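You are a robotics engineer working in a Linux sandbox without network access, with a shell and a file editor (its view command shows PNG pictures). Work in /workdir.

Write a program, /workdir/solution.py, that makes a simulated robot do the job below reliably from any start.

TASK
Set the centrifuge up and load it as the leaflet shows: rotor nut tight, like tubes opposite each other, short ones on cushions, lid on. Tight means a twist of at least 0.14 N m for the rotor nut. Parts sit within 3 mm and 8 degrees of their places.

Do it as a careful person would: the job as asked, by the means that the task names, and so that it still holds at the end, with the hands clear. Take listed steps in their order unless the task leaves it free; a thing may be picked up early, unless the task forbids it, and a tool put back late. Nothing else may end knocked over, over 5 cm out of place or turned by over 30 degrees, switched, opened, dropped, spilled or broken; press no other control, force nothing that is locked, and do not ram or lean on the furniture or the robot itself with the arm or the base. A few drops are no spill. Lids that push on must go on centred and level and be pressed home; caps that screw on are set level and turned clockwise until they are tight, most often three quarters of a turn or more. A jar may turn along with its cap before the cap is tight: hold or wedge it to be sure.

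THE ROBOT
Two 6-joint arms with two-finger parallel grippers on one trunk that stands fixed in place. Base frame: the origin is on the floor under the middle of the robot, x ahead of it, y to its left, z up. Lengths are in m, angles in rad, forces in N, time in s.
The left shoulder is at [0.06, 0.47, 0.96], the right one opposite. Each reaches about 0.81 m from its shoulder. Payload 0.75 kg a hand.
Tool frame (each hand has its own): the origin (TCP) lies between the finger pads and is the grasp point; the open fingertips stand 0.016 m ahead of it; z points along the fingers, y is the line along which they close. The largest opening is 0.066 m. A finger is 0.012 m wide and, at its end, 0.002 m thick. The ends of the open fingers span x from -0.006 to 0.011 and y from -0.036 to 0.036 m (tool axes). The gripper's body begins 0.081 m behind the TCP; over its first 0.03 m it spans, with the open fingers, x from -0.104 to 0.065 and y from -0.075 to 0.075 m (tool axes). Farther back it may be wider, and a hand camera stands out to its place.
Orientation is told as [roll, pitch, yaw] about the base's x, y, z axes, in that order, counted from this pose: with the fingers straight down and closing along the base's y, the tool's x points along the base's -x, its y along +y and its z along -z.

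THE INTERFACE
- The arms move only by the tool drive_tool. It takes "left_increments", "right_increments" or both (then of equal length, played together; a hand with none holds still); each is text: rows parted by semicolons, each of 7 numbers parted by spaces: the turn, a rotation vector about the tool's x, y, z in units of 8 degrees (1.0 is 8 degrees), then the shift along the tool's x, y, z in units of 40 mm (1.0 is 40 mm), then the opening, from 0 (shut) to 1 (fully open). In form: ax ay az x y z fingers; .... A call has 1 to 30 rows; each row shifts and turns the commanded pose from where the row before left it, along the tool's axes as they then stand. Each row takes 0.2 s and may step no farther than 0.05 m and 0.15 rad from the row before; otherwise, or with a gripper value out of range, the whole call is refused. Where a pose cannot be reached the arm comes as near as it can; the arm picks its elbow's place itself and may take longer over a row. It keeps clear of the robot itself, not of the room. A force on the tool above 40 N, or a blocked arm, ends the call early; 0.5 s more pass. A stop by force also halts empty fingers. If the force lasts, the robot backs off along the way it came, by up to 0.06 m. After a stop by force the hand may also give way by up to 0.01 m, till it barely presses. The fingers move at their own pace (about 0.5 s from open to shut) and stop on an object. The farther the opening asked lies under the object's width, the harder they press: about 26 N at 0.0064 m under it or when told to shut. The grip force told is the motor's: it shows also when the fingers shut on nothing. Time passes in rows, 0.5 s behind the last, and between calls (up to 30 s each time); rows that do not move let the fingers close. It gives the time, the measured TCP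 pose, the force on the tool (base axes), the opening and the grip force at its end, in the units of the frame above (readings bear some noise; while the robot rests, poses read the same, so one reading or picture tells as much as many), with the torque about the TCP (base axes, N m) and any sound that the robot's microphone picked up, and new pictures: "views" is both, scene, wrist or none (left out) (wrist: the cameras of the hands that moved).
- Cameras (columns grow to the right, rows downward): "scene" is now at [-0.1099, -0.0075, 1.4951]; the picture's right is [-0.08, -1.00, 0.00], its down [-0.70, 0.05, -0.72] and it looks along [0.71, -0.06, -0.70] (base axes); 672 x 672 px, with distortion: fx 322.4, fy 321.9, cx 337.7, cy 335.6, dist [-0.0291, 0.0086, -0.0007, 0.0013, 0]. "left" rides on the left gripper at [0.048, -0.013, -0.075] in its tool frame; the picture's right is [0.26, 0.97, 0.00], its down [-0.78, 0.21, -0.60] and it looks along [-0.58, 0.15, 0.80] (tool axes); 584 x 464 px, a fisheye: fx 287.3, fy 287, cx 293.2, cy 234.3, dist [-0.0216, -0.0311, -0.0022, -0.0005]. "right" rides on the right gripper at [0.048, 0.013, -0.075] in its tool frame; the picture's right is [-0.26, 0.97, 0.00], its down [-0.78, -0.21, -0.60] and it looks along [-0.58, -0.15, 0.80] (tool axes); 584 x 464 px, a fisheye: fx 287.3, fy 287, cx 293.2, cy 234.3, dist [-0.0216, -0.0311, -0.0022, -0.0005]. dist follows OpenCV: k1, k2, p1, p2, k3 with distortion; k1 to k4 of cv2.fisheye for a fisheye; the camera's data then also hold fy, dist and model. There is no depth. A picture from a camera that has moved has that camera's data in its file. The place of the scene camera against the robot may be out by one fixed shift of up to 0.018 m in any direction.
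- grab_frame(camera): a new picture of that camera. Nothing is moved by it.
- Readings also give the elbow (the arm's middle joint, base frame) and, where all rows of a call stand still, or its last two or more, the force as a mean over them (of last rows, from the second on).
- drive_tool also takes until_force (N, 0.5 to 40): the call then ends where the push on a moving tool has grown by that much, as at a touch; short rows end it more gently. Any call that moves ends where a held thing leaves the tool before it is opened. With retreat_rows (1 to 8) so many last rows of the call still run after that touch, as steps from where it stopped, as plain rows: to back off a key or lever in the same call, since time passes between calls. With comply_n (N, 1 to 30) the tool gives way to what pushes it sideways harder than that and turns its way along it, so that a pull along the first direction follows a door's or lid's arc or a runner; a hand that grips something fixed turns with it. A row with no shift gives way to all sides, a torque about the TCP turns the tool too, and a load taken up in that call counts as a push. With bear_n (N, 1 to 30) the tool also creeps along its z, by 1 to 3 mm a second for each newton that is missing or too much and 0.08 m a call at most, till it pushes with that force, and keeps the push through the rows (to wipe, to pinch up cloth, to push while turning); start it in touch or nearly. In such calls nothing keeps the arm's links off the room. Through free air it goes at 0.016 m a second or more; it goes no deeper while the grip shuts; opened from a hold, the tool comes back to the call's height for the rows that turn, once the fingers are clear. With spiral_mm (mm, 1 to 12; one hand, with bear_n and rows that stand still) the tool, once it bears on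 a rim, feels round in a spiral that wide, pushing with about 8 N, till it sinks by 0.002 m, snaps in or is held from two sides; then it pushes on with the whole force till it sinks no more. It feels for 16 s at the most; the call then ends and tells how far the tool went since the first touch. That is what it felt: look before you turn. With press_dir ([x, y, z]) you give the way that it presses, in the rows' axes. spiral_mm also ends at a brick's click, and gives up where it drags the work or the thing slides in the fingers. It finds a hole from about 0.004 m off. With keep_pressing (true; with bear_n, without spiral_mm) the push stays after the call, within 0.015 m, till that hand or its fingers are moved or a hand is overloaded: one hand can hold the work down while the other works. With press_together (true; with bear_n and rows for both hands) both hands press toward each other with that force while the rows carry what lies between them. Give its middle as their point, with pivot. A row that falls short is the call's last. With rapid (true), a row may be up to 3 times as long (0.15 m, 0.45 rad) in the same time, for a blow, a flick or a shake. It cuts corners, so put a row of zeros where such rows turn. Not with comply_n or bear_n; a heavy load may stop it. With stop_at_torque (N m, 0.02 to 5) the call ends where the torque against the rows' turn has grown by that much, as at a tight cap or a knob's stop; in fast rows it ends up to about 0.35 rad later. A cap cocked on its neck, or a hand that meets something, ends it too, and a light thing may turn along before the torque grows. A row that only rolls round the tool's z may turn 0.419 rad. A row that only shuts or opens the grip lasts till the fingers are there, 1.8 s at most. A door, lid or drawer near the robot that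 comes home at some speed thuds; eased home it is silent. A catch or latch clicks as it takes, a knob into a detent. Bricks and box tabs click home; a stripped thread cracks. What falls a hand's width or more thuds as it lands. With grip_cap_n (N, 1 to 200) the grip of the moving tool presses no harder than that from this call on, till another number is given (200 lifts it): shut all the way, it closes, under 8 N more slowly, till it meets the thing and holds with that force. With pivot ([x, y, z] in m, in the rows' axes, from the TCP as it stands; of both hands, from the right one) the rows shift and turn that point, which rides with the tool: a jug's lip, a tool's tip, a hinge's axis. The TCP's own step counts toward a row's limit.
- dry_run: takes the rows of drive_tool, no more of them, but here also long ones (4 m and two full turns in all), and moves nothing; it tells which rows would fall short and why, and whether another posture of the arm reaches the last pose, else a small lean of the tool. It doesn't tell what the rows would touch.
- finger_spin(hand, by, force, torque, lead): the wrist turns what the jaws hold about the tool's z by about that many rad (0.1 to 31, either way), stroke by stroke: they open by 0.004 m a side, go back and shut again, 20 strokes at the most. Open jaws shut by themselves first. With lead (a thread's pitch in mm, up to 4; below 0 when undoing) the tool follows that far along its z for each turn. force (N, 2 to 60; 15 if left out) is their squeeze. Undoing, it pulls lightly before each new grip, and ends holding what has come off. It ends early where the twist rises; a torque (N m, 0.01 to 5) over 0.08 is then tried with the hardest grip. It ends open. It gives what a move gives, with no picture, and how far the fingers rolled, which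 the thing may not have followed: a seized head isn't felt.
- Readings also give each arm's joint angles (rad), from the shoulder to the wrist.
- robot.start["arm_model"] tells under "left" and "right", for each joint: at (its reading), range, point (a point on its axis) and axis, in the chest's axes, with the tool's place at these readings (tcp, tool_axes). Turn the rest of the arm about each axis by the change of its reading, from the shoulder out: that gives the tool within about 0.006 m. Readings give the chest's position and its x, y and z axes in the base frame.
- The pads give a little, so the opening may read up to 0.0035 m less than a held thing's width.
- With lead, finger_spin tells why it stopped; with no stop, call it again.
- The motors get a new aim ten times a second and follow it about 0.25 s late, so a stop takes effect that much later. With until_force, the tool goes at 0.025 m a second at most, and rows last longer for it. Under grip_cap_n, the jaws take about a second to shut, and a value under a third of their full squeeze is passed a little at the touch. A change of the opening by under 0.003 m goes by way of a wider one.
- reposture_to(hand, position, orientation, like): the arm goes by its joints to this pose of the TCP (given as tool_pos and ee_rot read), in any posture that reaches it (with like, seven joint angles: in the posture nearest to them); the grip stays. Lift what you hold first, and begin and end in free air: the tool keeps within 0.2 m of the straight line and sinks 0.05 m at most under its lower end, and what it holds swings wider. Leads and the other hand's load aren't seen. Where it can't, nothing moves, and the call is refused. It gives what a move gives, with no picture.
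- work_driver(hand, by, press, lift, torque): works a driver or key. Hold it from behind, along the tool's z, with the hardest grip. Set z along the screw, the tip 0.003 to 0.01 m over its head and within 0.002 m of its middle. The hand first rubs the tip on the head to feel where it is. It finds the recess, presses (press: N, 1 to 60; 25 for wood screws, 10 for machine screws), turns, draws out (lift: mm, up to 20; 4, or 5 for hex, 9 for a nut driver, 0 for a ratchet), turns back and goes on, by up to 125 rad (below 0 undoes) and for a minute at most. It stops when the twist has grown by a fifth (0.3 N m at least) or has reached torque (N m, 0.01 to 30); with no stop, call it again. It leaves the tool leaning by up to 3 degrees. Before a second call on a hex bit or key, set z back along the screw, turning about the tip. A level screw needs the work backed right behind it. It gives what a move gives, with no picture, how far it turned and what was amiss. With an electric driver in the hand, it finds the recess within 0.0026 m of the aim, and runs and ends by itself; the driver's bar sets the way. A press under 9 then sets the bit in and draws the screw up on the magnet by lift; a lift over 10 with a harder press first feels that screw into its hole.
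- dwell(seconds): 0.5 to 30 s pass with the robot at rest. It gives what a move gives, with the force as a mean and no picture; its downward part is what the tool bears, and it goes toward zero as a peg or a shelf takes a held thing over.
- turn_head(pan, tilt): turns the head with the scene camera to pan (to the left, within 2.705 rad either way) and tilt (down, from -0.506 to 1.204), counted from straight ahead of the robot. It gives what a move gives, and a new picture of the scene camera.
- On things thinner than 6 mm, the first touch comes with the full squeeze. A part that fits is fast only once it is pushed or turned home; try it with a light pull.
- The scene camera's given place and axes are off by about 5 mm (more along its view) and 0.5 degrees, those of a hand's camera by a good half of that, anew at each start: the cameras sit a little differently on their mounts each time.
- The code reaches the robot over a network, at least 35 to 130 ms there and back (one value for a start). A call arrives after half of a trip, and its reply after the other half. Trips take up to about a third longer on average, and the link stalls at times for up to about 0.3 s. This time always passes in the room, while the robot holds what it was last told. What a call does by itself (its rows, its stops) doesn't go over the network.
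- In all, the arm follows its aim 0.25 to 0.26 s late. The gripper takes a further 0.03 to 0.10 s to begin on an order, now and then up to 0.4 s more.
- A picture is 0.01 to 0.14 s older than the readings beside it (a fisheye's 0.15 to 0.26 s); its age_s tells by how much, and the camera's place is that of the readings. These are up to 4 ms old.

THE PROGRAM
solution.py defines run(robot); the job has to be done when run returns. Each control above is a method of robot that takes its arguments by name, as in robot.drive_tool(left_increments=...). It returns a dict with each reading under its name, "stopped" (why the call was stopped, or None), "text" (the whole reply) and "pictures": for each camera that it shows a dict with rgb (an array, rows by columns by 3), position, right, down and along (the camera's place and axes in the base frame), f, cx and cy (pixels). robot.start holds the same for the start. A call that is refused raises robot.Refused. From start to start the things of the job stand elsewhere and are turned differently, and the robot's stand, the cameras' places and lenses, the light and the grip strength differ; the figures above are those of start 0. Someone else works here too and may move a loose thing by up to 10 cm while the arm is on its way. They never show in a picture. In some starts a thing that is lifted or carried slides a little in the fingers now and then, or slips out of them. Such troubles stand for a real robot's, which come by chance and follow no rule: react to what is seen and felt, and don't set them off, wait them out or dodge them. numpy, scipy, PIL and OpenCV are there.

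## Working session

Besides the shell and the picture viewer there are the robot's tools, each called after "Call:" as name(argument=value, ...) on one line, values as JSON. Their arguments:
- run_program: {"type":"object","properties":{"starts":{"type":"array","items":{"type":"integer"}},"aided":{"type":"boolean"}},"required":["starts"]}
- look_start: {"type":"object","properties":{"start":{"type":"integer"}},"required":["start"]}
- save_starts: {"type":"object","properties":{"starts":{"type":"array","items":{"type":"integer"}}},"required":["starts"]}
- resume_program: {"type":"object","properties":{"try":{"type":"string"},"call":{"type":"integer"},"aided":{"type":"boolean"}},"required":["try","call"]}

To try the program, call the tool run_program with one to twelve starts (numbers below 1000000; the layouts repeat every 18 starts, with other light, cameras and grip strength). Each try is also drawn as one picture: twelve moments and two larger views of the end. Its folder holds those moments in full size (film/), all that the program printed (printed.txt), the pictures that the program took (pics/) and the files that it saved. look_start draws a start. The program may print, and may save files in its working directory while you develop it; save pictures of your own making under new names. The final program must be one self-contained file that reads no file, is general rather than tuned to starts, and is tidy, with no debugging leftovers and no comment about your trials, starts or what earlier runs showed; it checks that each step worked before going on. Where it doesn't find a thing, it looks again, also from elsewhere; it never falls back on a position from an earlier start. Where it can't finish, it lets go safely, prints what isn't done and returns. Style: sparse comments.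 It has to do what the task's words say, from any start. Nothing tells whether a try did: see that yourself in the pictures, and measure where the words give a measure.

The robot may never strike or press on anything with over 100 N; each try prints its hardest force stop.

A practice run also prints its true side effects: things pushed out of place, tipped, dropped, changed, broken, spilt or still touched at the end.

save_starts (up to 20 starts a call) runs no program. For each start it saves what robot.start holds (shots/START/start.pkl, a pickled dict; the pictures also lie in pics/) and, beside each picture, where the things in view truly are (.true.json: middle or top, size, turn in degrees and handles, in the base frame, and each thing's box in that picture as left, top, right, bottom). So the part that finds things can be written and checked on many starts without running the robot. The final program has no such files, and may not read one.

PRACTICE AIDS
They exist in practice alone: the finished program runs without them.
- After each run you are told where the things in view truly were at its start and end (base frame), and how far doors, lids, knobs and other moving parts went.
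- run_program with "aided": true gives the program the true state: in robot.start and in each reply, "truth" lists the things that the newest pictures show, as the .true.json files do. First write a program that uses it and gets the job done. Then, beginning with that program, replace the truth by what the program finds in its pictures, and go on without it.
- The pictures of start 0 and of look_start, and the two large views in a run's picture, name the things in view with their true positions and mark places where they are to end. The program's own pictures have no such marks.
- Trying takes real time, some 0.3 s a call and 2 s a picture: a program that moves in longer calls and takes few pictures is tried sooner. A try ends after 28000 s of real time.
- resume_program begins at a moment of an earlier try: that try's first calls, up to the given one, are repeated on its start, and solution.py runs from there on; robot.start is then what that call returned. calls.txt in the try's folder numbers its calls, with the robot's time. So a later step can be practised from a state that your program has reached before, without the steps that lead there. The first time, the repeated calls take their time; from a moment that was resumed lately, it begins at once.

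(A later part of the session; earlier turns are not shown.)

```bash
cd /workdir && cat src/p4_arm.py src/p5_bench.py
```

```text
# ---------------------------------------------------------------- an arm

# What the readings miss: joint offsets, the joints' give under gravity, the fingers' place on the wrist, the shoulder's.
ERROR_SPREAD = np.concatenate([[0.04] * 6, [0.03] * 6, spread(0.5, 1.5), [3 * MM] * 3])


def gravity(side, q):
    m = MIRROR[side]
    upper, fore = np.sin(q[..., 1] + CRANK), np.sin(q[..., 1] + q[..., 2])
    elbow = rz(m * q[..., 0]) @ ry(q[..., 1] + q[..., 2])
    moment = np.cross(axis(forward(side, q)), -UP)
    pitch, roll, bend = ((moment * a).sum(-1) for a in (elbow[..., :3, 1], m * axis(elbow), (elbow @ rz(m * q[..., 3]))[..., :3, 1]))
    return np.stack([0 * fore, 0.55 * upper + 0.35 * fore + 0.1 * pitch, 0.75 * fore + 0.25 * pitch, roll, bend, 0 * fore], -1)


def true_pose(side, q, errors):
    return move(errors[18:]) @ forward(side, q + errors[:6] + errors[6:12] * gravity(side, q)) @ twist(errors[12:18])


SAG = np.array([0, -1.9, -0.4, -0.3, -0.3, 0]) * DEG
PLAY = np.array([0.2, 1.1, 0.4, 0.15, 0.22, 0.12]) * DEG


def rates(pose, q):
    """How a pose turns and shifts, in its own axes, with each joint."""
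    T = pose(q + 1e-6 * np.eye(7, 6, -1))
    return untwist(inv(T[0]) @ T[1:]).T / 1e-6


class Arm:
    def __init__(self, robot, side):
        self.robot, self.side, self.twin = robot, side, None
        self.errors, self.fix, self.sightings = np.zeros(21), np.eye(4), []
        self.grip, self.held, self.hold, self.source, self.white = 1.0, None, None, None, 1.0
        self.read(robot.start)
        self.order, self.taut, self.bias = self.q.copy(), np.zeros(6), np.zeros(6)
        self.told_mount = self.mount = inv(forward(side, self.q)) @ View(robot.start['pictures'][side]).T

    def read(self, reply):
        side, T = self.side, move(reply[self.side + '_tool_pos'])
        T[:3, :3] = Rotation.from_euler('xyz', reply[side + '_ee_rot']).as_matrix()
        q = np.delete(reply[side + '_joint angles'], 2)
        J = rates(lambda q: forward(side, q), q) / spread(0.04, 0.1)[:, None]
        miss = untwist(inv(forward(side, q)) @ T @ ry(np.pi)) / spread(0.04, 0.1)
        self.q = q + np.linalg.solve(J.T @ J + np.eye(6) / (0.04 * DEG) ** 2, J.T @ miss)
        self.opening, self.force = reply[side + '_opening'], np.array(reply[side + '_ft_force'])
        self.torque = np.array(reply[side + '_wrist_torque'])
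        if self.held:
            self.held.T = self.pose() @ self.hold

    def pose(self, q=None):
        return self.fix @ true_pose(self.side, self.q if q is None else q, self.errors)

    def correct(self, motion):
        self.fix = motion @ self.fix
        if self.held:
            self.held.T = self.pose() @ self.hold

    def joints(self, T):
        e = self.errors
        q = ideal = inverse(self.side, move(-e[18:]) @ inv(self.fix) @ T @ inv(twist(e[12:18])))
        for _ in range(2):
            q = ideal - e[:6] - e[6:12] * gravity(self.side, q)
        q[..., 2] = np.where(ideal[..., 2] < CRANK + 0.05, np.minimum(q[..., 2], ideal[..., 2]), q[..., 2])
        return q

    def forearm(self, q):
        elbow = move(SHOULDER[self.side]) @ rz(MIRROR[self.side] * q[..., 0]) @ ry(q[..., 1]) @ move(UPPER)
        return carry(elbow @ ry(q[..., 2]), np.linspace([0, 0, 0], [0, 0, FORE], 7))

    def hulls(self):
        cube = np.array(list(itertools.product((-0.035, 0.035), repeat=3)))
        return ([carry(self.pose(), hull) for hull in hand_hulls(self.side, self.opening)]
                + [(self.forearm(self.q)[:, None] + cube).reshape(-1, 3)])

    def look(self):
        view = View(self.robot.grab_frame(camera=self.side)['pictures'][self.side], self.white)
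        self.q = inverse(self.side, view.T @ inv(self.told_mount))
        view.T = self.mount
        view.paint(view.blind, finger_hulls(self.opening), 2)
        view.arm, view.T = self, self.pose() @ self.mount
        return view

    def find_mount(self):
        """Finds the camera's place on the hand from the open fingers' edges."""
        view = View(self.robot.grab_frame(camera=self.side)['pictures'][self.side])
        view.T, shifts = self.told_mount, steps(9 * MM, MM)
        T = search([view], finger_outline, np.eye(4), grid(0, 0, 0, shifts, shifts, shifts))
        T, matched = fit([view], finger_outline, T, spread(0.25, 3), about=view.T, prior=np.eye(4))
        self.mount = inv(T) @ self.told_mount
        return matched

    def call(self, control, **arguments):
        reply = getattr(self.robot, control)(**arguments)
        for arm in (self, self.twin):
            arm.read(reply)
            arm.order = arm.q if reply['stopped'] else arm.order
        return reply

    def carry_on(self, stopped):
        """Takes up the commands again after a stop, and checks that the fingers still hold their part."""
        if stopped:
            for arm in (self, self.twin):
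                arm.reposture(arm.q)
        if self.held and self.opening < self.held.kind.grip_radius:
            raise Trouble('the %s slipped out of the fingers' % self.held.kind.name)
        return stopped

    def drive(self, rows, **options):
        """Plays rows of turns and shifts. Returns why the arm stopped early, or None."""
        text = '; '.join(' '.join('%.6f' % v for v in (*row / np.repeat([8 * DEG, 0.04], 3), self.grip)) for row in rows)
        reply = self.call('drive_tool', **{self.side + '_increments': text}, **options)
        stopped = reply['stopped'] or ('out of reach' if 'out of reach' in reply['text'] else None)
        if stopped or 'sound' in reply['text'] or 'bear_n' in options: note('TEXT', self.side, stopped, [l for l in reply['text'].split('\n') if not l.startswith(('left', 'right', 'chest', 'head', 'clock'))], self.force)  #D
        return self.carry_on(stopped or 'bear_n' in options)

    def send(self, orders):
        """Plays commanded joint angles, one to a row."""
        for i in range(0, len(orders), 30):
            T = forward(self.side, np.vstack([self.order, *orders[i:i + 30]]))
            rows = untwist(inv(T[:-1]) @ T[1:])
            self.order = orders[i:i + 30][-1]
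            stopped = self.drive(rows, rapid=bool((norm(rows[:, :3]) > 0.145).any() or (norm(rows[:, 3:]) > 0.048).any()))
            if stopped:
                return stopped
        return None

    def lead(self, q):
        """How far the command must lie ahead of the joints for their sag, their friction and the load."""
        return SAG * gravity(self.side, q) + self.taut * PLAY + self.bias

    def reposture(self, q):
        """Gives the arm its command outright, which is more exact than rows are."""
        self.taut = np.sign(np.round((q - self.q) / (0.06 * DEG)))
        order = np.clip(q + self.lead(q), LOW - 0.03, HIGH + 0.015)
        T = forward(self.side, order) @ ry(np.pi)
        try:
            reply = self.call('reposture_to', hand=self.side, position=pos(T).tolist(), like=np.insert(order, 2, 0).tolist(),
                              orientation=Rotation.from_matrix(T[:3, :3]).as_euler('xyz').tolist())
        except self.robot.Refused as refusal:
            note('REFUSED', refusal)  #D
            return None if q is self.q else self.send(list(np.linspace(self.order, order, 4)[1:]))
        self.order = self.order if reply['stopped'] else order
        if reply['stopped'] or 'sound' in reply['text']: note('TEXT', self.side, reply['stopped'], [l for l in reply['text'].split('\n') if not l.startswith(('left', 'right', 'chest', 'head', 'clock'))], self.force)  #D
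        return reply['stopped']

    def slacken(self):
        self.bias = np.zeros(6)
        self.reposture(self.q)

    def bear(self, direction, force, **options):
        self.drive(np.zeros((1 if options else 15, 6)), bear_n=force, press_dir=(direction @ self.pose()[:3, :3]).tolist(), **options)

    def follow(self, path, speed=1.0):
        """Goes through joint angles, easing in and out, and leads each joint by its sag and its friction."""
        orders = [self.order]
        for a, b in zip([self.q, *path], path):
            moving = abs(b - a) > 0.05 * DEG
            self.taut, before = np.where(moving, np.sign(b - a), self.taut), self.taut
            orders.append(np.where(moving & (self.taut != before), a + self.lead(b) - 0.2 * self.taut * PLAY, orders[-1]))
            orders.append(np.where(moving, b + self.lead(b), orders[-1]))
        fine = np.vstack([orders[0]] + [np.linspace(a, b, 5)[1:] for a, b in zip(orders, orders[1:])])
        T = forward(self.side, fine)
        d = untwist(inv(T[:-1]) @ T[1:])
        effort = np.max([norm(d[:, :3]) / 0.125, norm(d[:, 3:]) / 0.04, abs(np.diff(fine, axis=0)).max(1) / 0.14], 0)
        effort = np.concatenate([[0], np.cumsum(effort / np.tile(np.repeat([1, speed], 4), len(path)) + 1e-9)])
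        count = int(np.ceil(effort[-1]))
        pace = np.ones(count) if count < 4 else np.concatenate([[0.4, 0.8], np.ones(count - 2), [0.65, 0.3]])
        marks = np.cumsum(pace) / pace.sum() * effort[-1]
        rows = list(np.column_stack([np.interp(marks, effort, column) for column in fine.T]))
        return self.send(rows + rows[-1:])

    def glide(self, *poses, speed=0.6):
        """Takes the tool along straight lines."""
        way = [self.pose()]
        for T in poses:
            start, step = way[-1], untwist(inv(way[-1]) @ T)
            way += [start @ twist(step * s) for s in np.linspace(0, 1, int(norm(step[3:]) / 0.02 + norm(step[:3]) / 0.2) + 2)[1:]]
        path = np.clip(self.joints(np.array(way[1:])), LOW, HIGH)
        if not self.follow(path, speed):
            self.bias = self.bias + 0.5 * np.clip(path[-1] - self.q, -DEG, DEG)

    def nudge(self, T, gain=0.35):
        """One small step to a tool pose; what the joints fall short is added to their lead."""
        q = np.clip(self.joints(T), LOW, HIGH)
        stopped = self.carry_on(self.reposture(q))
        self.bias = self.bias + gain * (q - self.q)
        return stopped

    def settle(self, goal, leeway, stride=0.012):
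        """Nudges the tool down to a pose, till the pads are within some leeway of theirs or get no nearer."""
        away = [np.inf] * 3
        for attempt in range(9):
            miss = untwist(inv(goal @ move(PAD)) @ self.pose() @ move(PAD))
            note('   settle', six(twist(miss)), self.force)  #D
            away.append(norm(miss[3:]))
            if norm(miss / leeway) < 1.2 + 0.2 * attempt:
                break
            if away[-1] > max(0.8 * away[-4], 3 * MM):
                return self.slacken()
            above = self.pose()[2, 3] - goal[2, 3]
            self.nudge(move(max(above - stride, 0) * UP) @ goal)

    def jaws(self, opening):
        self.grip = float(np.clip(opening / STROKE, 0, 1))
        return self.send([self.order] * 2)


# ---------------------------------------------------------------- what stands on the table

def likeness(view, kind, T):
    """How well the best blob of a picture fits a part in a pose, and that blob."""
    middle = carry(T, kind.middle)
    blobs = view.blobs(kind.hue)
    if not blobs or view.at(view.blind, view.project(middle)):
        return 0.0, None
    expected = Blob(view.project(carry(T, kind.patch)))
    size = np.linalg.norm(expected.axes)
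    leeway = view.f[0] * (0.012 + 0.005 / norm(middle - pos(view.T))) + 0.15 * size
    misfits = [(norm(b.middle - expected.middle) / leeway) ** 2
               + (np.linalg.norm(b.axes - expected.axes) / (0.16 * size + 0.5)) ** 2 for b in blobs]
    return np.exp(-min(misfits)) * min(1, size / 8), blobs[int(np.argmin(misfits))]


class Bench:
    def __init__(self):
        self.machine, self.leaflet, self.trays, self.parts = Part(None, None), None, [], []
        self.missed = []

    def all(self, kind, seated=False):
        return [p for p in self.parts if p.kind is kind and p.seated == seated]

    def floor(self, points):
        """The height of the surface under points."""
        height = np.zeros(np.shape(points)[:-1])
        for tray in self.trays:
            height[(abs(carry(inv(tray), points)[..., :2]) < TRAY_HALF).all(-1)] = TRAY_FLOOR
        P = carry(inv(self.machine.T), points)[..., :2]
        height[(abs(P - BODY_MIDDLE) < BODY_HALF).all(-1)] = DECK
        height[norm(P) < BOWL] = SHAFT_TOP if self.all(ROTOR, True) else BOWL_FLOOR
        return TABLE + height

    def off_wall(self, points):
        """How far points are from the wall along the right end of the table."""
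        return points[..., 1] - self.machine.T[1, 3] + HALF_TABLE

    def gap(self, points, without=(), limit=0.03):
        """How far points are from everything but the table top, up to a limit."""
        P = np.reshape(points, (-1, 3))
        gap = np.minimum(np.minimum(box_gap(P[:, 0] - 0.17, P[:, 2] - 0.9), self.off_wall(P)), limit)
        if self.leaflet is not None:
            gap = np.minimum(gap, leaflet_gap(carry(inv(self.leaflet), P)))
        low = np.flatnonzero(P[:, 2] < TABLE + 0.165 + limit)
        solids = ([(self.machine.T, 0.24, machine_gap)] + [(tray, 0.2, tray_gap) for tray in self.trays]
                  + [(p.T, np.hypot(p.kind.radius, p.kind.length), p.kind.gap) for p in self.parts if p not in without])
        P = P[low]
        squares = (P ** 2).sum(1)
        for T, reach, solid in solids:
            near = squares - 2 * P @ pos(T) + pos(T) @ pos(T) < (reach + limit) ** 2
            if near.any():
                gap[low[near]] = np.minimum(gap[low[near]], solid(carry(inv(T), P[near])))
        return gap.reshape(np.shape(points)[:-1])

    def casing(self, eye):
        """What shows of the centrifuge itself."""
        return deck_outline(eye) if self.all(ROTOR, True) else machine_outline(eye)

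    def rotor_showing(self, eye):
        E, T = rotor_outline(eye), inv(self.machine.T) @ self.all(ROTOR, True)[0].T
        return E[seen_through(placed(T, E), carry(T, eye), RECESS - 2 * MM, DECK)]

    def landmark(self, eye):
        """The outline that the seats are found by: the centrifuge's, then that of its rim and its rotor."""
        for rotor in self.all(ROTOR, True):
            T = inv(self.machine.T) @ rotor.T
            return np.vstack([rim_outline(eye), placed(T, self.rotor_showing(carry(inv(T), eye)))])
        return machine_outline(eye)

    def rotor_turn(self):
        return heading(inv(self.machine.T) @ self.all(ROTOR, True)[0].T)

    def turn_rotor(self, by):
        """The rotor turns freely on the spindle and takes its load along."""
        M, rotor = self.machine.T, self.all(ROTOR, True)[0]
        rotor.T = M @ move(0, 0, ROTOR_FOOT) @ rz(self.rotor_turn() + by)
        for part in (p for p in self.parts if p.seated and p.kind.lies):
            part.T = M @ rz(by) @ inv(M) @ part.T

    def in_sight(self, view, part):
        return (not view.at(view.blind, view.project(part.middle()))
                and self.gap(np.linspace(part.middle(), pos(view.T), 60), [part]).min() > 0)

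    def shaded(self, point, eyes):
        """Whether the centrifuge's casing hides a point on the table from each of some places."""
        share = np.clip((TABLE + DECK - point[2]) / np.maximum(eyes[..., 2:] - point[2], MM), 0, 1)
        crossing = carry(inv(self.machine.T), point + share * (eyes - point))[..., :2]
        return (abs(crossing - BODY_MIDDLE) < BODY_HALF).all(-1) & (self.floor(point) < TABLE + TRAY_RIM)

    def unhidden(self, view, part):
        """A picture without the places where other things stand in front of a part."""
        def away(thing):
            return norm(thing.middle() - pos(view.T))

        hulls = [hull for p in self.parts if p is not part and p.kind.radius < 0.05 and away(p) < away(part) for hull in p.hulls()]
        if machine_gap(carry(inv(self.machine.T), np.linspace(pos(part.T), pos(view.T), 40))).min() < 0 and not self.aboard(part):
            hulls.append(carry(self.machine.T, BODY_CORNERS))
        return view.without(hulls)

    def aboard(self, part):
        return self.floor(part.middle()) > TABLE + TRAY_RIM

    def forget(self, part):
        self.parts.remove(part)
        self.missed.append(part)

    def guesses(self, view, blob, kind):
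        """Poses in which a part could rest so as to show as a blob."""
        rests = [(kind.middle[2], [np.eye(4)])]
        if kind.lies:
            rests.append((kind.radius, rz(np.arange(12 if kind.length > 0.03 else 6) * 30 * DEG) @ ry(np.pi / 2)))
        for (height, turns), level in itertools.product(rests, (0, TRAY_FLOOR, BOWL_FLOOR, SHAFT_TOP, DECK)):
            P = view.on_level(blob.middle, TABLE + level + height)
            size = blob.area * (norm(P - pos(view.T)) / view.f[0]) ** 2 / (np.ptp(kind.patch[:, 0]) * np.ptp(kind.patch, axis=0)[1:])
            if (size.max() > 0.4 and size.min() < 2 and abs(self.floor(P) - TABLE - level) < MM and 0.23 < P[0] < 0.85
                    and self.gap(P, self.all(ROTOR, True)) > min(kind.grip_radius, height) / 2):
                for R in turns:
                    T = move(P) @ R @ move(-kind.middle)
                    yield move(P - view.on_level(Blob(view.project(carry(T, kind.patch))).middle, P[2])) @ T

    def find(self, views, kind, least):
        """Adds the parts of a kind that the pictures show and that are not yet known."""
        known = [likeness(view, p.kind, p.T) for view in views for p in self.parts if p.kind.hue == kind.hue]
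        used, options, found = {blob for score, blob in known if score > 0.1}, [], []
        for view in views:
            for blob in view.blobs(kind.hue):
                guesses = [] if blob in used else [(likeness(view, kind, T)[0], T) for T in self.guesses(view, blob, kind)]
                guesses.sort(key=lambda guess: -guess[0] * (1 + axis(guess[1])[2]))
                options += [(T, [likeness(v, kind, T) for v in views]) for score, T in guesses[:3] if score > 0.25]
        while options:
            scores = [sum(s for s, blob in marks if blob not in used) * (0.75 + 0.25 * axis(T)[2]) for T, marks in options]
            T, marks = options.pop(int(np.argmax(scores)))
            surplus = sum(p.kind is kind for p in self.parts) >= kind.count
            if max(scores) < least * (1 + 0.1 * len(views) * surplus):
                break
            part = Part(kind, T)
            seen = [(v, blob) for v, (s, blob) in zip(views, marks) if s > 0.1 and blob not in used]
            used |= {blob for _, blob in seen}
            matched = self.refine(sorted((v for v, _ in seen), key=lambda v: norm(pos(v.T) - pos(T)))[:3], part, 6 * MM)
            part.score = max(scores), matched  #D
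            misled = sum(p.kind is kind and norm(p.middle() - part.middle()) < 0.012 for p in self.missed)
            if misled < 3 and self.gap(part.middle(), self.all(ROTOR, True)) > 2 * MM:
                self.parts.append(part)
                found.append(part)
        return found

    def refine(self, views, part, reach):
        """Fits a resting part to pictures. Returns the share of its outline that was matched."""
        kind, about, shifts = part.kind, move(part.middle()), steps(reach, max(reach / 6, 1.5 * MM))
        if part.lying():
            turns = steps(1.5 if kind is CUSHION else np.pi, 0.1)
            part.T = search(views, kind.outline, part.T, grid(0, 0, turns, shifts[::2], shifts[::2], 0), about)
        elif kind is not ROTOR and axis(part.T)[2] > np.cos(8 * DEG):
            part.T = about @ move(-kind.middle)
        turns = steps(0.52, 0.08) if kind is ROTOR else 0
        T = search(views, part.outline, part.T, grid(0, 0, turns, shifts, shifts, 0), about)
        sway = 5 if kind is ROTOR else 0 if kind in TUBES or part.lying() else 1.5
        part.T, matched = fit(views, part.outline, T, spread([sway, sway, 10], [5, 5, 1.5]), move(carry(T, kind.middle)))
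        if len(views) == 1 and kind.radius < 0.05:
            self.ground(part, pos(views[0].T))
        return matched

    def ground(self, part, eye):
        """One picture tells the distance badly: slides a part along the line of sight onto the surface under it."""
        middle, kind = part.middle(), part.kind
        drop = middle[2] - self.floor(middle) - (kind.radius if part.lying() else kind.middle[2])
        if abs(drop) < 0.012 and not self.aboard(part):
            part.T = move(np.clip(drop, -5 * MM, 5 * MM) * (middle - eye) / max(eye[2] - middle[2], 0.05)) @ part.T
```

```bash
cd /workdir && cat src/p6_plan.py
```

```text
# ---------------------------------------------------------------- choosing grips, ways and viewpoints

TILTS, TURNS = steps(130 * DEG, 5 * DEG), np.arange(24) * 15 * DEG
EASY, HOPELESS = 5, 45
GAPE, CARRY_HEIGHT = 0.010, TABLE + 0.14


class Seat:
    """A part's place on a host. Heights count up its axis: the rims that it passes on its way in, where it is let go,
    and how far in it must have got by then. Seated, it is out of sight up to sunk."""

    def __init__(self, kind, host, local, rims, release, enough, sunk=0.0, gape=0.008):
        self.kind, self.host, self.local, self.part = kind, host, local, None
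        self.rims, self.release, self.enough, self.sunk, self.gape = rims, release, enough, sunk, gape

    def pose(self, height=0.0):
        return self.host.T @ self.local @ move(0, 0, height)

    def offset(self, part):
        return pos(inv(self.pose()) @ part.T)

    def showing(self, height):
        def outline(eye):
            E = self.kind.outline(eye)
            E[:, 6:] *= self.kind is not CUSHION
            return E[E[:, 2] + height > self.sunk - MM] if self.sunk else E
        return outline


class Stopover(Seat):
    """A place to stand a part on for a while."""

    def __init__(self, kind, point):
        super().__init__(kind, Part(None, move(point)), np.eye(4), (0.0,), -0.007, 0.006, gape=0.022)


class Bed(Stopover):
    """A place to lay a fallen part down on, turned so that it can be taken by its top."""


def first(option):
    return option[0]


def raised(T, floor):
    """Tool poses, lifted a little where the fingertips would touch a surface."""
    tips = carry(T, finger_hulls(0.02)[0][:4])[..., 2].min(-1)
    return move(0, 0, np.clip(floor + 2 * MM - tips, 0, 4 * MM)) @ T


def grips(kind):
    """The tool in a part's frame, for all tilts about the line of the pads and all turns round the part."""
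    return raised(move(0, 0, kind.grip_height) @ rz(TURNS) @ ry(np.pi - TILTS[:, None]) @ move(-PAD), 0)


def awkward(kind):
    """A cost for each tilt of the grip: the hand's camera should see a slim part a little from the side."""
    tilts = TILTS[:, None] / DEG - 22 * kind.lies
    return np.minimum((tilts / 45) ** 2, 2.9) + (tilts < -6 - 6 * kind.lies)


def strain(q, care=1.0):
    """The cost of a posture. With more care it shuns the stretched arm, which steers badly."""
    nearness, spare_reach = np.minimum(q - LOW, HIGH - q), 2 * FORE * (1 - np.cos((q[..., 2] - CRANK) / 2))
    cost = (3 * np.exp(-np.maximum(nearness, 0) / 0.08).sum(-1) + care * np.exp(-spare_reach / 0.009)
            + 0.1 * abs(q[..., 3]) + 0.05 * abs(q[..., 5]))
    return np.where(nearness.min(-1) > 0, cost, np.inf)


def standoff(T):
    """The pose from which the camera sees a grip's place from clear above everything."""
    back = T @ move(0, 0, -0.1 / np.maximum(-axis(T)[..., 2], 0.6))
    return move(0, 0, np.maximum(0.02, CARRY_HEIGHT + 0.02 - back[..., 2, 3])) @ back


class Planner:
    def __init__(self, bench):
        self.bench, self.failed = bench, []

    def crowding(self, arm, poses, opening, without):
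        """Grows from 0 to 10 as the hand's margin to its surroundings is used up."""
        P = hand_points(arm.side, opening)
        margin = 3 * MM + 0.08 * np.minimum(0.0165 - P[:, 2], 0.12)
        W = carry(poses, P)
        gap = np.minimum(self.bench.gap(W, without, 0.013), W[..., 2] - TABLE + 2 * MM)
        return 10 * np.maximum(1 - gap / margin, 0).max(-1) ** 2

    def cost(self, arm, stages, opening, without=(), extra=0.0, care=1.0):
        cost = np.max([strain(arm.joints(T), care) for T in stages], 0) + extra
        for T in stages:
            hopeful = cost < HOPELESS
            if hopeful.any():
                cost[hopeful] += self.crowding(arm, T[hopeful], opening, without)
        return cost

    def grasps(self, part):
        T = part.T @ grips(part.kind)
        return raised(T, self.bench.floor(part.middle())) if part.lying() else T

    def pick_costs(self, arm, part, without=()):
        T = self.grasps(part)
        extra = (0.3 * strain(arm.joints(move(0, 0, 0.06) @ T)) + np.where(axis(T)[..., 2] < -0.2, 0, np.inf)
                 + 30 * np.maximum(abs(T[..., 2, 1]) - abs(axis(part.T)[2]) * 0.2, 0) ** 2)
        for view in (move(0, 0, 0.028) @ T, standoff(T)):
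            extra += 5 * self.bench.shaded(part.middle(), pos(view @ arm.mount))
        extra += 1000 * np.maximum(0.012 - self.bench.off_wall(carry(standoff(T), np.vstack(hand_hulls(arm.side, 0)[-5:]))).min(-1), 0)
        for failed in self.failed:
            extra += 3 * np.exp(-(norm(pos(T @ arm.mount) - pos(failed @ arm.mount)) / 0.04) ** 2)
        if part.kind is ROTOR:
            extra[:, abs(wrap(TURNS + 90 * DEG, 60 * DEG)) > DEG] = np.inf
        return self.cost(arm, [T], part.kind.opening, [part, *without], extra)

    def hold_costs(self, arm, seat, holds, without):
        stages = [seat.pose(height) @ holds for height in (max(seat.release, 0), seat.rims[0] + 0.02)]
        upturned = np.where(axis(stages[0])[..., 2] < -0.2, 0, np.inf)
        return self.cost(arm, stages, 2 * seat.kind.grip_radius + seat.gape, without, upturned, 10)

    def put_costs(self, arm, seat, without):
        """What each grip will cost at a seat, where the part may be turned about its axis."""
        if isinstance(seat, Bed):
            return awkward(seat.kind) * 0.1
        period = 4 if seat.kind is ROTOR else 1
        cost = self.hold_costs(arm, seat, grips(seat.kind), without).reshape(len(TILTS), -1, period).min(1)
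        return np.tile(cost, len(TURNS) // period) + awkward(seat.kind)

    def grip(self, arm, part, seat, inertia=0.05):
        """The cost and the tool pose of the best grip that takes a part to a seat."""
        T = self.grasps(part)
        cost = self.pick_costs(arm, part) + self.put_costs(arm, seat, [part])
        best = np.unravel_index(np.argmin(cost + inertia * abs(arm.joints(T) - arm.q).sum(-1)), cost.shape)
        return cost[best], T[best]

    def spin(self, arm, seat):
        """The cost and the turn about its axis with which the held part is best put in its seat."""
        spins = rz(TURNS[::4] if seat.kind is ROTOR else TURNS)
        cost = self.hold_costs(arm, seat, spins @ inv(arm.hold), [arm.held])
        best = np.argmin(cost + 0.05 * abs(arm.joints(seat.pose() @ spins @ inv(arm.hold)) - arm.q).sum(-1))
        return cost[best], spins[best]

    def stopovers(self, part, deck=True):
        """Free places on the table, on the trays and on the corners of the centrifuge."""
        bench, M = self.bench, self.bench.machine.T
        front = max(tray[0, 3] for tray in bench.trays) - TRAY_HALF[0]
        P = pos(grid(0, 0, 0, front + np.arange(0.01, 0.37, 0.02), M[1, 3] + steps(0.52, 0.02), 0))
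        P = P[(abs(P[:, 1] - M[1, 3]) > np.where(P[:, 0] > M[0, 3], 0.25, 0.17)) & (norm(P - part.middle() * [1, 1, 0]) > 0.13)]
        P[:, 2] = bench.floor(P)
        points = []
        for side in (P[:, 1] > M[1, 3], P[:, 1] < M[1, 3]):
            room = (bench.gap(P + 0.008 * UP, [part], part.kind.radius + 0.06) - 0.03 * norm(P - [0.42, M[1, 3], TABLE])) * side
            for _ in range(6):
                if room.max() > part.kind.radius:
                    points.append(P[room.argmax()])
                    room[norm(P - points[-1]) < 0.08] = 0
        if deck and part.kind.radius < 0.02:
            corners = carry(M, [[x, y, DECK] for x in (-0.094, 0.094) for y in (-0.094, 0.094)])
            points += list(corners[bench.gap(corners + 0.022 * UP, [part]) > 0.02])
        return [Stopover(part.kind, point) for point in points]

    def relay(self, arms, part, onward=None, deck=True):
        """The cost, arm, part and place of the best move to somewhere from which a part is handier."""
        picks, options = {arm: self.pick_costs(arm, part) for arm in arms}, [(np.inf, None, part, None)]
        for place in self.stopovers(part, deck):
            there = Part(part.kind, place.pose())
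            for arm in (a for a in arms if picks[a].min() < min(options, key=first)[0]):
                now = (picks[arm] + self.put_costs(arm, place, [part])).min()
                if now < min(options, key=first)[0]:
                    later = min((self.pick_costs(a, there, [part]) + (onward[a] if onward else awkward(part.kind))).min() for a in arms)
                    options.append((max(now, later) + 0.2 * min(now, later), arm, part, place))
        return min(options, key=first)

    def clearing(self, arms, part):
        """The best move of a neighbour that is in the way of taking a part."""
        near = [p for p in self.bench.parts if not p.seated and p is not part and norm(p.middle() - part.middle()) < 0.16]
        tables = {arm: self.pick_costs(arm, part, near) + awkward(part.kind) + 0.02 * np.minimum(self.pick_costs(arm, part), 99) for arm in arms}
        arm = min(arms, key=lambda a: tables[a].min())
        T = self.grasps(part).reshape(-1, 4, 4)[tables[arm].argmin()]
        hand = carry(T, hand_points(arm.side, part.kind.opening))
        gap, blocker = min([(p.kind.gap(carry(inv(p.T), hand)).min(), p) for p in near] + [(0.01, None)], key=first)
        if blocker is None:
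            return np.inf, None, part, None
        cost, *rest = self.relay(arms, blocker, deck=False)
        return max(cost, tables[arm].min()), *rest

    def turning(self, arms, part):
        """The best move that takes a fallen part from above and lays it down handier."""
        cost, arm = min(((self.pick_costs(arm, part).min(), arm) for arm in arms), key=first)
        points = [pos(place.pose()) for place in self.stopovers(part, False)]
        if not points:
            return np.inf, None, part, None
        room = self.bench.gap(np.array(points) + 0.008 * UP, [part], 0.07)
        return cost, arm, part, Bed(part.kind, points[np.argmin(0.1 * norm(points - SHOULDER[arm.side]) - room)])

    def face(self, arms, cushion):
        """Either end of a fallen cushion may count as its top."""
        ends = [cushion.T, cushion.T @ move(0, 0, CUSHION.length) @ rx(np.pi)]
        costs = [min((self.pick_costs(arm, Part(CUSHION, T), [cushion]) + awkward(CUSHION))[abs(TILTS) < 1.1].min() for arm in arms) for T in ends]
        cushion.T = ends[np.argmin(costs)]

    def tables(self, arms, seats):
        """The loose parts for some seats, the cost by part, seat and arm, and the cost of each grip at the seats."""
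        parts = [p for p in self.bench.parts if not p.seated and any(p.kind is seat.kind for seat in seats)]
        for cushion in (p for p in parts if p.kind is CUSHION and p.lying()):
            self.face(arms, cushion)
        picks = {(arm, part): self.pick_costs(arm, part) for arm in arms for part in parts}
        puts = {(arm, seat): self.put_costs(arm, seat, parts) for arm in arms for seat in seats}
        return parts, np.array([[[(picks[arm, part] + puts[arm, seat]).min() if part.kind is seat.kind else np.inf
                                  for arm in arms] for seat in seats] for part in parts]), puts

    def easiest_pair(self, arms, seats):
        """Which two opposite seats are filled most easily."""
        _, costs, puts = self.tables(arms, seats)
        relayed = np.array([min(puts[arm, seat].min() for arm in arms) for seat in seats]) + 3
        costs = np.minimum(costs.min(2), relayed) ** 2
        note('pairs', costs ** 0.5)  #D
        return int(np.argmin(np.minimum(costs[0, :3] + costs[-1, 3:], costs[-1, :3] + costs[0, 3:])))

    def next_move(self, arms, seats):
        """The arm, part and place of the easiest move that brings the filling of some seats nearer."""
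        parts, costs, puts = self.tables(arms, seats)
        match = [[part.kind is not seat.kind for seat in seats] for part in parts]
        pairs = zip(*linear_sum_assignment(np.minimum(costs.min(2), 15) + 100 * np.array(match)))
        i, j = min(((i, j) for i, j in pairs if not match[i][j]), key=lambda pair: costs[pair].min())
        options = [(costs[i, j].min(), arms[costs[i, j].argmin()], parts[i], seats[j])]
        if options[0][0] > EASY:
            cost, *rest = self.relay(arms, parts[i], {arm: puts[arm, seats[j]] for arm in arms})
            options.append((cost + 3, *rest))
        if min(options, key=first)[0] > EASY + 3:
            cost, *rest = self.clearing(arms, parts[i])
            options.append((cost + 5, *rest))
            if parts[i].lying():
                cost, *rest = self.turning(arms, parts[i])
                options.append((cost + 9, *rest))
        note('options', parts[i].kind.name, pos(parts[i].T).round(3), [(round(o[0], 1), o[1] and o[1].side[0], o[2].kind.name, o[3] and pos(o[3].pose()).round(3).tolist()) for o in options])  #D
        cost, *best = min(options, key=first)
        if cost > HOPELESS:
            self.bench.forget(parts[i])
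            raise Trouble('no hand can get at the %s' % parts[i].kind.name)
        return best

    def room_needed(self, arms):
        """How far the centrifuge must come forward for a hand to get at each part behind it."""
        bench, M = self.bench, self.bench.machine.T
        most = carry(M, BODY_CORNERS)[:, 0].min() - 0.19
        shifts = [shift for shift in (0, 0.02, 0.038, 0.055, 0.07, 0.085, 0.1) if shift < most + 0.005]
        shut_in = [p for p in bench.parts if p.middle()[0] > M[0, 3] + 0.05 and abs(p.middle()[1] - M[1, 3]) < 0.25]
        costs = {part: [] for part in shut_in}
        for shift in shifts:
            bench.machine.T = move(-shift, 0, 0) @ M
            if min(machine_gap(carry(inv(bench.machine.T), [p.middle() for p in bench.parts]))) < 0.02 and shift:
                break
            for part in (p for p in shut_in if min(costs[p], default=np.inf) > EASY - 1):
                worse = Part(part.kind, move(2 * MM, 0, -MM) @ part.T)
                costs[part].append(min((self.pick_costs(arm, worse, bench.parts) + awkward(part.kind)).min() for arm in arms))
        bench.machine.T = M
        note('room', [(p.kind.name, np.round(c, 1).tolist()) for p, c in costs.items() if len(c) > 1])  #D
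        needs = {part: shifts[np.argmin(np.array(c) + 50 * np.array(shifts[:len(c)]))] for part, c in costs.items()}
        return {part: shift for part, shift in needs.items() if shift and costs[part][0] > EASY + 1}

    def apart(self, arm, q, other, other_q):
        """The gap between two arms for each of the first one's postures, against all of the other's."""
        def cloud(a, joints):
            hand = carry(a.pose(joints), hand_points(a.side, a.opening)[::7])
            return np.concatenate([hand, a.forearm(joints)], 1), np.repeat([0.01, 0.045], [hand.shape[1], 7])

        (P, r), (Q, s) = cloud(arm, np.atleast_2d(q)), cloud(other, np.atleast_2d(other_q))
        return np.array([(cdist(points, Q.reshape(-1, 3)) - r[:, None] - np.tile(s, len(Q))).min() for points in P])

    def headroom(self, arm, q):
        P = hand_points(arm.side, max(arm.opening, arm.grip * STROKE))[::2]
        if arm.held:
            P = np.vstack([P, carry(arm.hold, np.vstack(arm.held.kind.hulls))])
        W = carry(arm.pose(q), P)
        return np.minimum(self.bench.gap(W, [arm.held]), W[..., 2] - TABLE - 0.09).min(-1)

    def way(self, arm, goal):
        """Joint angles from here to a goal, arching as high as needed to clear everything."""
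        s = np.linspace(0, 1, int(abs(goal - arm.q).max() / 0.06) + 4)[:, None]
        options = []
        for rise in (0, 0.08, 0.16, 0.28, 0.45):
            path = arm.q + s * (goal - arm.q) - rise * np.sqrt(4 * s * (1 - s)) * np.eye(6)[1]
            room = self.headroom(arm, path)
            options.append((room[1:-1].min(), path[1:]))
            if options[-1][0] >= min(0.025, room[0] - MM, room[-1] - MM):
                break
        return max(options, key=first)[1]

    def viewpoints(self, arm, target, distance):
        """Postures that show a point from clear above the table, and how steeply each looks down."""
        toward = target - SHOULDER[arm.side]
        turn, tilt, roll = np.array(list(itertools.product(steps(0.6, 0.3), np.arange(-0.45, 1.3, 0.15), steps(2.6, 0.65)))).T
        R = aim(np.arctan2(toward[1], toward[0]) + turn, tilt) @ rz(roll)
        C = R @ arm.mount @ rx(0.12)
        q = arm.joints(move(target - pos(C) - distance * axis(C)) @ R)
        good = (slack(q) > 0.05) & (axis(C)[:, 2] < -0.5)
        P = carry(arm.pose(q[good]), hand_points(arm.side, STROKE)[::5])
        good[good] = ((P[..., 2].min(1) > CARRY_HEIGHT) & (self.bench.gap(P).min(1) > 0.029)
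                      & (abs(P[..., 1]).max(1) < max(0.58, abs(target[1]) + 0.08)))
        return q[good], -axis(C)[good, 2]
```

```bash
cd /workdir && cat src/p7_see.py
```

```text
# ---------------------------------------------------------------- moving about and looking

def neutral(view, machine):
    """The camera's colour cast, from the grey bowl."""
    colour = np.median(view.at(view.rgb, view.project(carry(machine, hoop(0.06, BOWL_FLOOR, 60, ANY)[:, :3]))), 0)
    return colour / colour.mean()


def spot_machine(view, near, reach, swing):
    """The centrifuge's pose by its recess and its label, searched for round a pose."""
    shifts = grid(0, 0, 0, *(steps(r, 5 * MM if r > 0.15 else 4 * MM) for r in reach), 0)
    T = search([view], lambda eye: hoop(RECESS, DECK, 60, DARK), near, shifts)
    return search([view], label_outline, T, grid(0, 0, steps(swing, 0.03), 0, 0, 0))


class Station:
    def __init__(self, robot):
        self.robot, self.bench = robot, Bench()
        self.planner, self.arms = Planner(self.bench), [Arm(robot, side) for side in SHOULDER]
        self.arms[0].twin, self.arms[1].twin = self.arms[::-1]
        self.scene_white, self.scene_fix, self.watcher = 1.0, np.eye(4), None

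    def home(self, arm):
        return arm.joints(move(SHOULDER[arm.side] + [0.22, 0, 0.09]) @ aim(0, 0))

    def nearest(self, point):
        return min(self.arms, key=lambda arm: norm(point - SHOULDER[arm.side]))

    def travel(self, arm, goal, opening=None):
        twin = arm.twin
        for _ in range(2):
            path = self.planner.way(arm, np.clip(goal, LOW, HIGH))
            if self.planner.apart(arm, path[::2], twin, twin.q).min() < 0.04:
                twin.follow(self.planner.way(twin, self.home(twin)))
                self.watcher = None
            if opening is not None:
                arm.grip = opening / STROKE
            if not arm.follow(path, 0.7 if arm.held else 1.1):
                return
            self.lift(arm)
        raise Trouble('the %s arm was stopped on its way' % arm.side)

    def lift(self, arm, first_step=0.01 * UP):
        T = move(first_step) @ arm.pose()
        lowest = carry(T @ arm.hold, np.vstack(arm.held.kind.hulls))[:, 2].min() if arm.held else T[2, 3] - 0.03
        arm.glide(T, move(0, 0, max(0.005, CARRY_HEIGHT - lowest)) @ T)

    def park(self, arm):
        if abs(arm.q - self.home(arm)).max() > 0.1:
            self.travel(arm, self.home(arm))

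    def overview(self):
        view = View(self.robot.grab_frame(camera='scene')['pictures']['scene'], self.scene_white)
        view.T = self.scene_fix @ view.T
        return view.without([hull for arm in self.arms for hull in arm.hulls()])

    def wake(self):
        for arm in self.arms:
            arm.reposture(self.home(arm))
            arm.find_mount()

    def find_machine(self):
        for pan, tilt in ((0, 0.85), (0.3, 0.8), (-0.3, 0.8)):
            picture = self.robot.turn_head(pan=pan, tilt=tilt)['pictures']['scene']
            view = View(picture)
            T = spot_machine(view, move(0.45, 0, TABLE), (0.2, 0.4), np.pi)
            T, matched = fit([view], machine_outline, T, spread([0, 0, 5], [20, 20, 0]), spans=(4, 3, 2, 2))
            if matched > 0.6:
                self.bench.machine.T, self.scene_white = T, neutral(view, T)
                return View(picture, self.scene_white)
        raise Trouble('the centrifuge was not found')

    def find_furniture(self, view):
        bench, y = self.bench, self.bench.machine.T[1, 3]
        shifts = steps(0.08, 8 * MM), steps(0.13, 8 * MM), 0
        bench.leaflet = search([view], leaflet_outline, move(0.77, y, TABLE), grid(0, 0, steps(0.28, 0.04), *shifts))
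        turns = np.concatenate([steps(0.2, 0.04), steps(0.2, 0.04) + np.pi])
        bench.trays = [search([view], tray_outline, move(0.45, y + side, TABLE), grid(0, 0, turns, *shifts))
                       for side in (0.33, -0.33)]

    def calibrate(self):
        """Fits the arms' errors and the centrifuge's place to all sightings of it."""
        machine = self.bench.machine

        def residuals(x):
            M, found = move(x[0], x[1], TABLE) @ rz(x[2]), [(x[:2] - pos(machine.T)[:2]) / 0.02]
            for arm, errors in zip(self.arms, x[3:].reshape(2, -1)):
                found.append(errors / ERROR_SPREAD)
                if arm.sightings:
                    q, camera = map(np.array, zip(*arm.sightings))
                    miss = untwist(inv(M @ camera) @ true_pose(arm.side, q, errors) @ arm.mount)
                    found.append((miss / spread(0.25, 1)).ravel())
            return np.concatenate(found)

        x = np.concatenate([pos(machine.T)[:2], [heading(machine.T)], *(arm.errors for arm in self.arms)])
        x = least_squares(residuals, x, loss='soft_l1', f_scale=2, x_scale=0.01, max_nfev=12).x
        machine.T = move(x[0], x[1], TABLE) @ rz(x[2])
        for arm, errors in zip(self.arms, x[3:].reshape(2, -1)):
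            arm.errors = errors

    def get_bearings(self, arm):
        """Looks at the centrifuge from postures far apart, to learn what the arm's readings miss."""
        views, visited, machine = [], [], self.bench.machine
        for _ in range(10):
            q, steep = self.planner.viewpoints(arm, pos(machine.T) + 0.08 * UP, 0.24 if arm.sightings else 0.31)
            novelty = cdist(q * [3, 3, 2, 1, 1.5, 0.6], np.array(visited) * [3, 3, 2, 1, 1.5, 0.6]).min(1) if visited else -strain(q)
            visited.append(q[np.argmax(novelty - 0.4 * strain(q) - 0.05 * abs(q - arm.q).sum(1) + np.minimum(steep, 0.75) * 4)])
            self.travel(arm, visited[-1])
            view, reach = arm.look(), 0.17 if len(arm.sightings) < 2 else 0.05
            turns = steps(reach, 0.014)
            T = search([view], machine_outline, machine.T, grid(turns, turns, steps(0.7 * reach, 0.03), 0, 0, steps(reach / 8, 0.02)), view.T)
            T, matched = fit([view], machine_outline, T, spread(4, 20), view.T, (12, 8, 6, 4, 3, 2, 2), machine.T)
            note('bearing', arm.side, round(matched, 2), len(view.outline(machine_outline, T)), six(inv(view.T) @ T @ inv(machine.T) @ view.T))  #D
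            if matched > 0.85 and len(view.outline(machine_outline, T)) > 120:
                if not arm.sightings:
                    arm.white = neutral(view, T)
                else:
                    views.append((view, inv(T) @ view.T))
                arm.sightings.append((arm.q, inv(T) @ view.T))
                self.calibrate()
            if len(arm.sightings) >= 6:
                return views
        raise Trouble('the %s hand camera could not make out the centrifuge' % arm.side)

    def look_at(self, arm, target, distance, shun=()):
        q, steep = self.planner.viewpoints(arm, target, distance)
        if not len(q):
            return []
        cost = 4 * (1 - steep) + 0.3 * strain(q) + 0.1 * abs(q - arm.q).sum(1)
        for view in shun:
            cost += 2 * np.exp(-(norm(pos(arm.pose(q) @ arm.mount) - pos(view.T)) / 0.1) ** 2)
        arm.fix = np.eye(4)
        self.travel(arm, q[cost.argmin()], None if arm.held else STROKE)
        return [arm.look()]

    def sweep(self, arm, shun=()):
        y, places = self.bench.machine.T[1, 3], ((0.64, 0.08), (0.65, 0.28), (0.62, 0.48), (0.38, 0.48), (0.38, 0.27))
        return [view for x, side in places
                for view in self.look_at(arm, np.array([x, y - MIRROR[arm.side] * side, TABLE]), 0.32, shun)]

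    def survey(self):
        self.wake()
        scene = self.find_machine()
        self.find_furniture(scene)
        told, views, sightings = self.bench.machine.T, [], []
        for arm in self.arms:
            sightings += self.get_bearings(arm)
            self.park(self.arms[0])
        self.scene_fix = self.bench.machine.T @ inv(told)
        scene.T, self.bench.leaflet = self.scene_fix @ scene.T, self.scene_fix @ self.bench.leaflet
        for view, camera in sightings:
            view.T = self.bench.machine.T @ camera
        for arm in self.arms[::-1]:
            views += self.sweep(arm)
            self.park(arm)
        for i, tray in enumerate(self.scene_fix @ np.array(self.bench.trays)):
            near = [view for view in views if norm(pos(view.T) - pos(tray)) < 0.42]
            self.bench.trays[i] = fit(near, tray_outline, tray, spread([0, 0, 3], [10, 10, 0]), spans=(10, 7, 5, 3))[0]
        for kind in KINDS:
            self.bench.find([scene, *views, *(view for view, _ in sightings)], kind, 0.6)
        note('machine', six(self.bench.machine.T), [(e.errors[18:] / MM).round(1) for e in self.arms])  #D
        for p in self.bench.parts: note('part', p.kind.name, np.round(p.score, 2), six(p.T))  #D

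    def hunt(self, kind):
        """Looks for missing parts, first round where one was last, then all over the table."""
        bench, views = self.bench, []

        def searches():
            for last in [p.middle() for p in bench.missed if p.kind is kind][-1:] * 3:
                yield self.look_at(self.nearest(last), np.array([*last[:2], bench.floor(last)]), 0.3, views)
            for _ in range(2):
                for arm in self.arms:
                    yield self.sweep(arm, views) + self.look_at(arm, pos(bench.machine.T) + BOWL_FLOOR * UP, 0.3, views)
                    self.park(arm)
                    yield [self.overview()]
                bench.missed = []

        search_on = searches()
        while sum(p.kind is kind for p in bench.parts) < kind.count:
            new = next(search_on, None)
            if new is None:
                raise Missing('the %s was not found' % kind.name)
            views += new
            for p in bench.find(views, kind, 0.5):  #D
                note('hunted', kind.name, len(views), six(p.T), p.score)  #D

    def notice(self, view, wanted):
        """Brings the other loose parts up to date with a picture."""
        bench = self.bench
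        for i, tray in enumerate(bench.trays):
            if wanted.kind.radius < 0.02 and norm(carry(tray, [pos(cup) for cup in HOLDERS]) - wanted.middle()).min() < 0.1:
                T, matched = fit([view.without([h for p in bench.parts for h in p.hulls()])], tray_outline, tray,
                                 spread([0, 0, 1], [4, 4, 0]), move(wanted.middle()), (9, 6, 4, 3))
                note('  tray %.2f' % matched, six(inv(tray) @ T))  #D
                show('tray', view, tray_outline, T)  #D
                bench.trays[i] = T if matched > 0.4 else tray
        for part in [p for p in bench.parts if not p.seated and p is not wanted]:
            if norm(part.middle() - pos(view.T)) > 0.3 or not bench.in_sight(view, part):
                continue
            patch = view.project(carry(part.T, part.kind.patch))
            if likeness(view, part.kind, part.T)[0] > 0.2 and part.kind.radius < 0.05:
                bench.refine([view], part, 3 * MM)
            elif not view.at(view.blind, patch).any():
                if view.at(view.mask(part.kind.hue), 0.7 * patch + 0.3 * patch.mean(0)).mean() < 0.1:
                    note('gone', part.kind.name, six(part.T))  #D
                    bench.forget(part)
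        for kind in KINDS:
            if sum(p.kind is kind for p in bench.parts) < kind.count:
                for p in bench.find([view], kind, 0.5):  #D
                    note('new', kind.name, six(p.T), p.score)  #D

    def uncluttered(self, view):
        things = [p for p in self.bench.parts if p.kind not in (ROTOR, LID) and self.bench.aboard(p) or p.kind is ROTOR and not p.seated]
        return view.without([hull for p in things for hull in p.hulls()] + view.arm.twin.hulls())

    def anchor(self, view, shape):
        """Corrects a hand's pose by where its camera sees the centrifuge."""
        arm, M, clear = view.arm, self.bench.machine.T, self.uncluttered(view)
        T, matched = fit([clear], shape, M, spread(0.7, 3), view.T, (9, 6, 4, 3, 2, 2))
        if matched < 0.7:
            turns = steps(0.045, 0.015)
            T = search([clear], shape, M, grid(turns, turns, turns[1::2], 0, 0, steps(0.008, 0.008)), view.T)
            T, matched = fit([clear], shape, T, spread(1, 4), view.T, prior=M)
        note('  anchor', shape.__name__[:4], arm.side, round(matched, 2), len(clear.outline(shape, T)), six(inv(view.T) @ T @ inv(M) @ view.T))  #D
        if shape.__name__ == 'landmark': show('anchor', clear, shape, T)  #D
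        if matched < 0.55 or len(clear.outline(shape, T)) < 40:
            return False
        arm.correct(M @ inv(T))
        view.T = M @ inv(T) @ view.T
        return True

    def track(self, rotor, views):
        """Finds how the rotor is turned on its spindle."""
        bench, shifts = self.bench, steps(2 * MM, 2 * MM)
        for view in views:
            self.anchor(view, bench.casing)
        clear = [self.uncluttered(view) for view in views]
        T = search(clear, bench.rotor_showing, rotor.T, grid(0, 0, steps(30 * DEG, DEG), shifts, shifts, 0), sigma=spread(6, 2))
        T, matched = fit(clear, bench.rotor_showing, T, spread([0.5, 0.5, 5], 1.5), spans=(4, 3, 2, 2))
        note('  track %.2f' % matched, [len(v.outline(bench.rotor_showing, T)) for v in clear], six(inv(rotor.T) @ T), '%.1f' % (bench.rotor_turn() / DEG))  #D
        bench.turn_rotor(heading(inv(rotor.T) @ T) if matched > 0.4 else 0)

    def relocate(self, arm, near):
        """Finds the centrifuge anew once it has moved, and takes along what is in it."""
        bench, views = self.bench, []
        for reach in (0.03, 0.11, 0.11):
            views += self.look_at(arm, pos(near) + 0.08 * UP, 0.26 + reach / 2, views)
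            for view in views[-1:]:
                view = view.without(arm.twin.hulls() + (arm.twin.held.hulls() if arm.twin.held else []))
                T = spot_machine(view, near, (reach, reach), 0.6)
                T, matched = fit([view], bench.casing, T, spread([1, 1, 5], [10, 10, 3]), spans=(9, 6, 4, 3, 2, 2))
                note('relocate', round(matched, 2), six(inv(bench.machine.T) @ T))  #D
                if matched > 0.6:
                    shift = move(*pos(T)[:2], TABLE) @ rz(heading(T)) @ inv(bench.machine.T)
                    for part in [p for p in bench.parts if bench.aboard(p) and p is not arm.twin.held] + [bench.machine]:
                        part.T = shift @ part.T
                    return
        raise Trouble('the centrifuge was lost from sight')

    def watch(self, arm, busy):
        """Brings an idle arm to where its camera sees the other hand's work from the side, clear of its postures."""
        target, across = pos(self.bench.machine.T) + DECK * UP, arm.twin.pose(busy[-1])[:3, 1]
        q, steep = map(np.concatenate, zip(*(self.planner.viewpoints(arm, target, d) for d in (0.27, 0.32, 0.38, 0.45))))
        line_of_sight = target - pos(arm.pose(q) @ arm.mount)
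        cost = (6 * abs(steep - 0.7) + 0.3 * strain(q) + 0.15 * abs(q - arm.q).sum(1) + 15 * norm(line_of_sight)
                + 8 * norm(pos(arm.pose(q)) - SHOULDER[arm.side]) - 3 * np.minimum(abs(unit(line_of_sight) @ across), 0.5))
        q = q[np.argsort(cost)]
        busy = np.vstack([busy, self.planner.way(arm.twin, busy[0])[::3]])
        for goal in (goal for goal in q if self.planner.apart(arm, goal, arm.twin, busy)[0] > 0.055):
            if abs(goal - arm.q).max() > 0.15 or self.watcher is not arm:
                arm.fix = np.eye(4)
                self.travel(arm, goal, STROKE)
            self.watcher = arm
            return
        note('no watcher')  #D
        self.watcher = None
        self.park(arm)

    def sight(self, arm, own=None):
        """Pictures of the bowl from a working hand and from the watching one, each set right by the centrifuge."""
        views = [own or arm.look()] + ([arm.twin.look()] if self.watcher is arm.twin else [])
        for rotor in self.bench.all(ROTOR, True):
            self.track(rotor, views)
        return [view if view.arm is arm else view.without(arm.hulls()) for view in views if self.anchor(view, self.bench.landmark)]
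```

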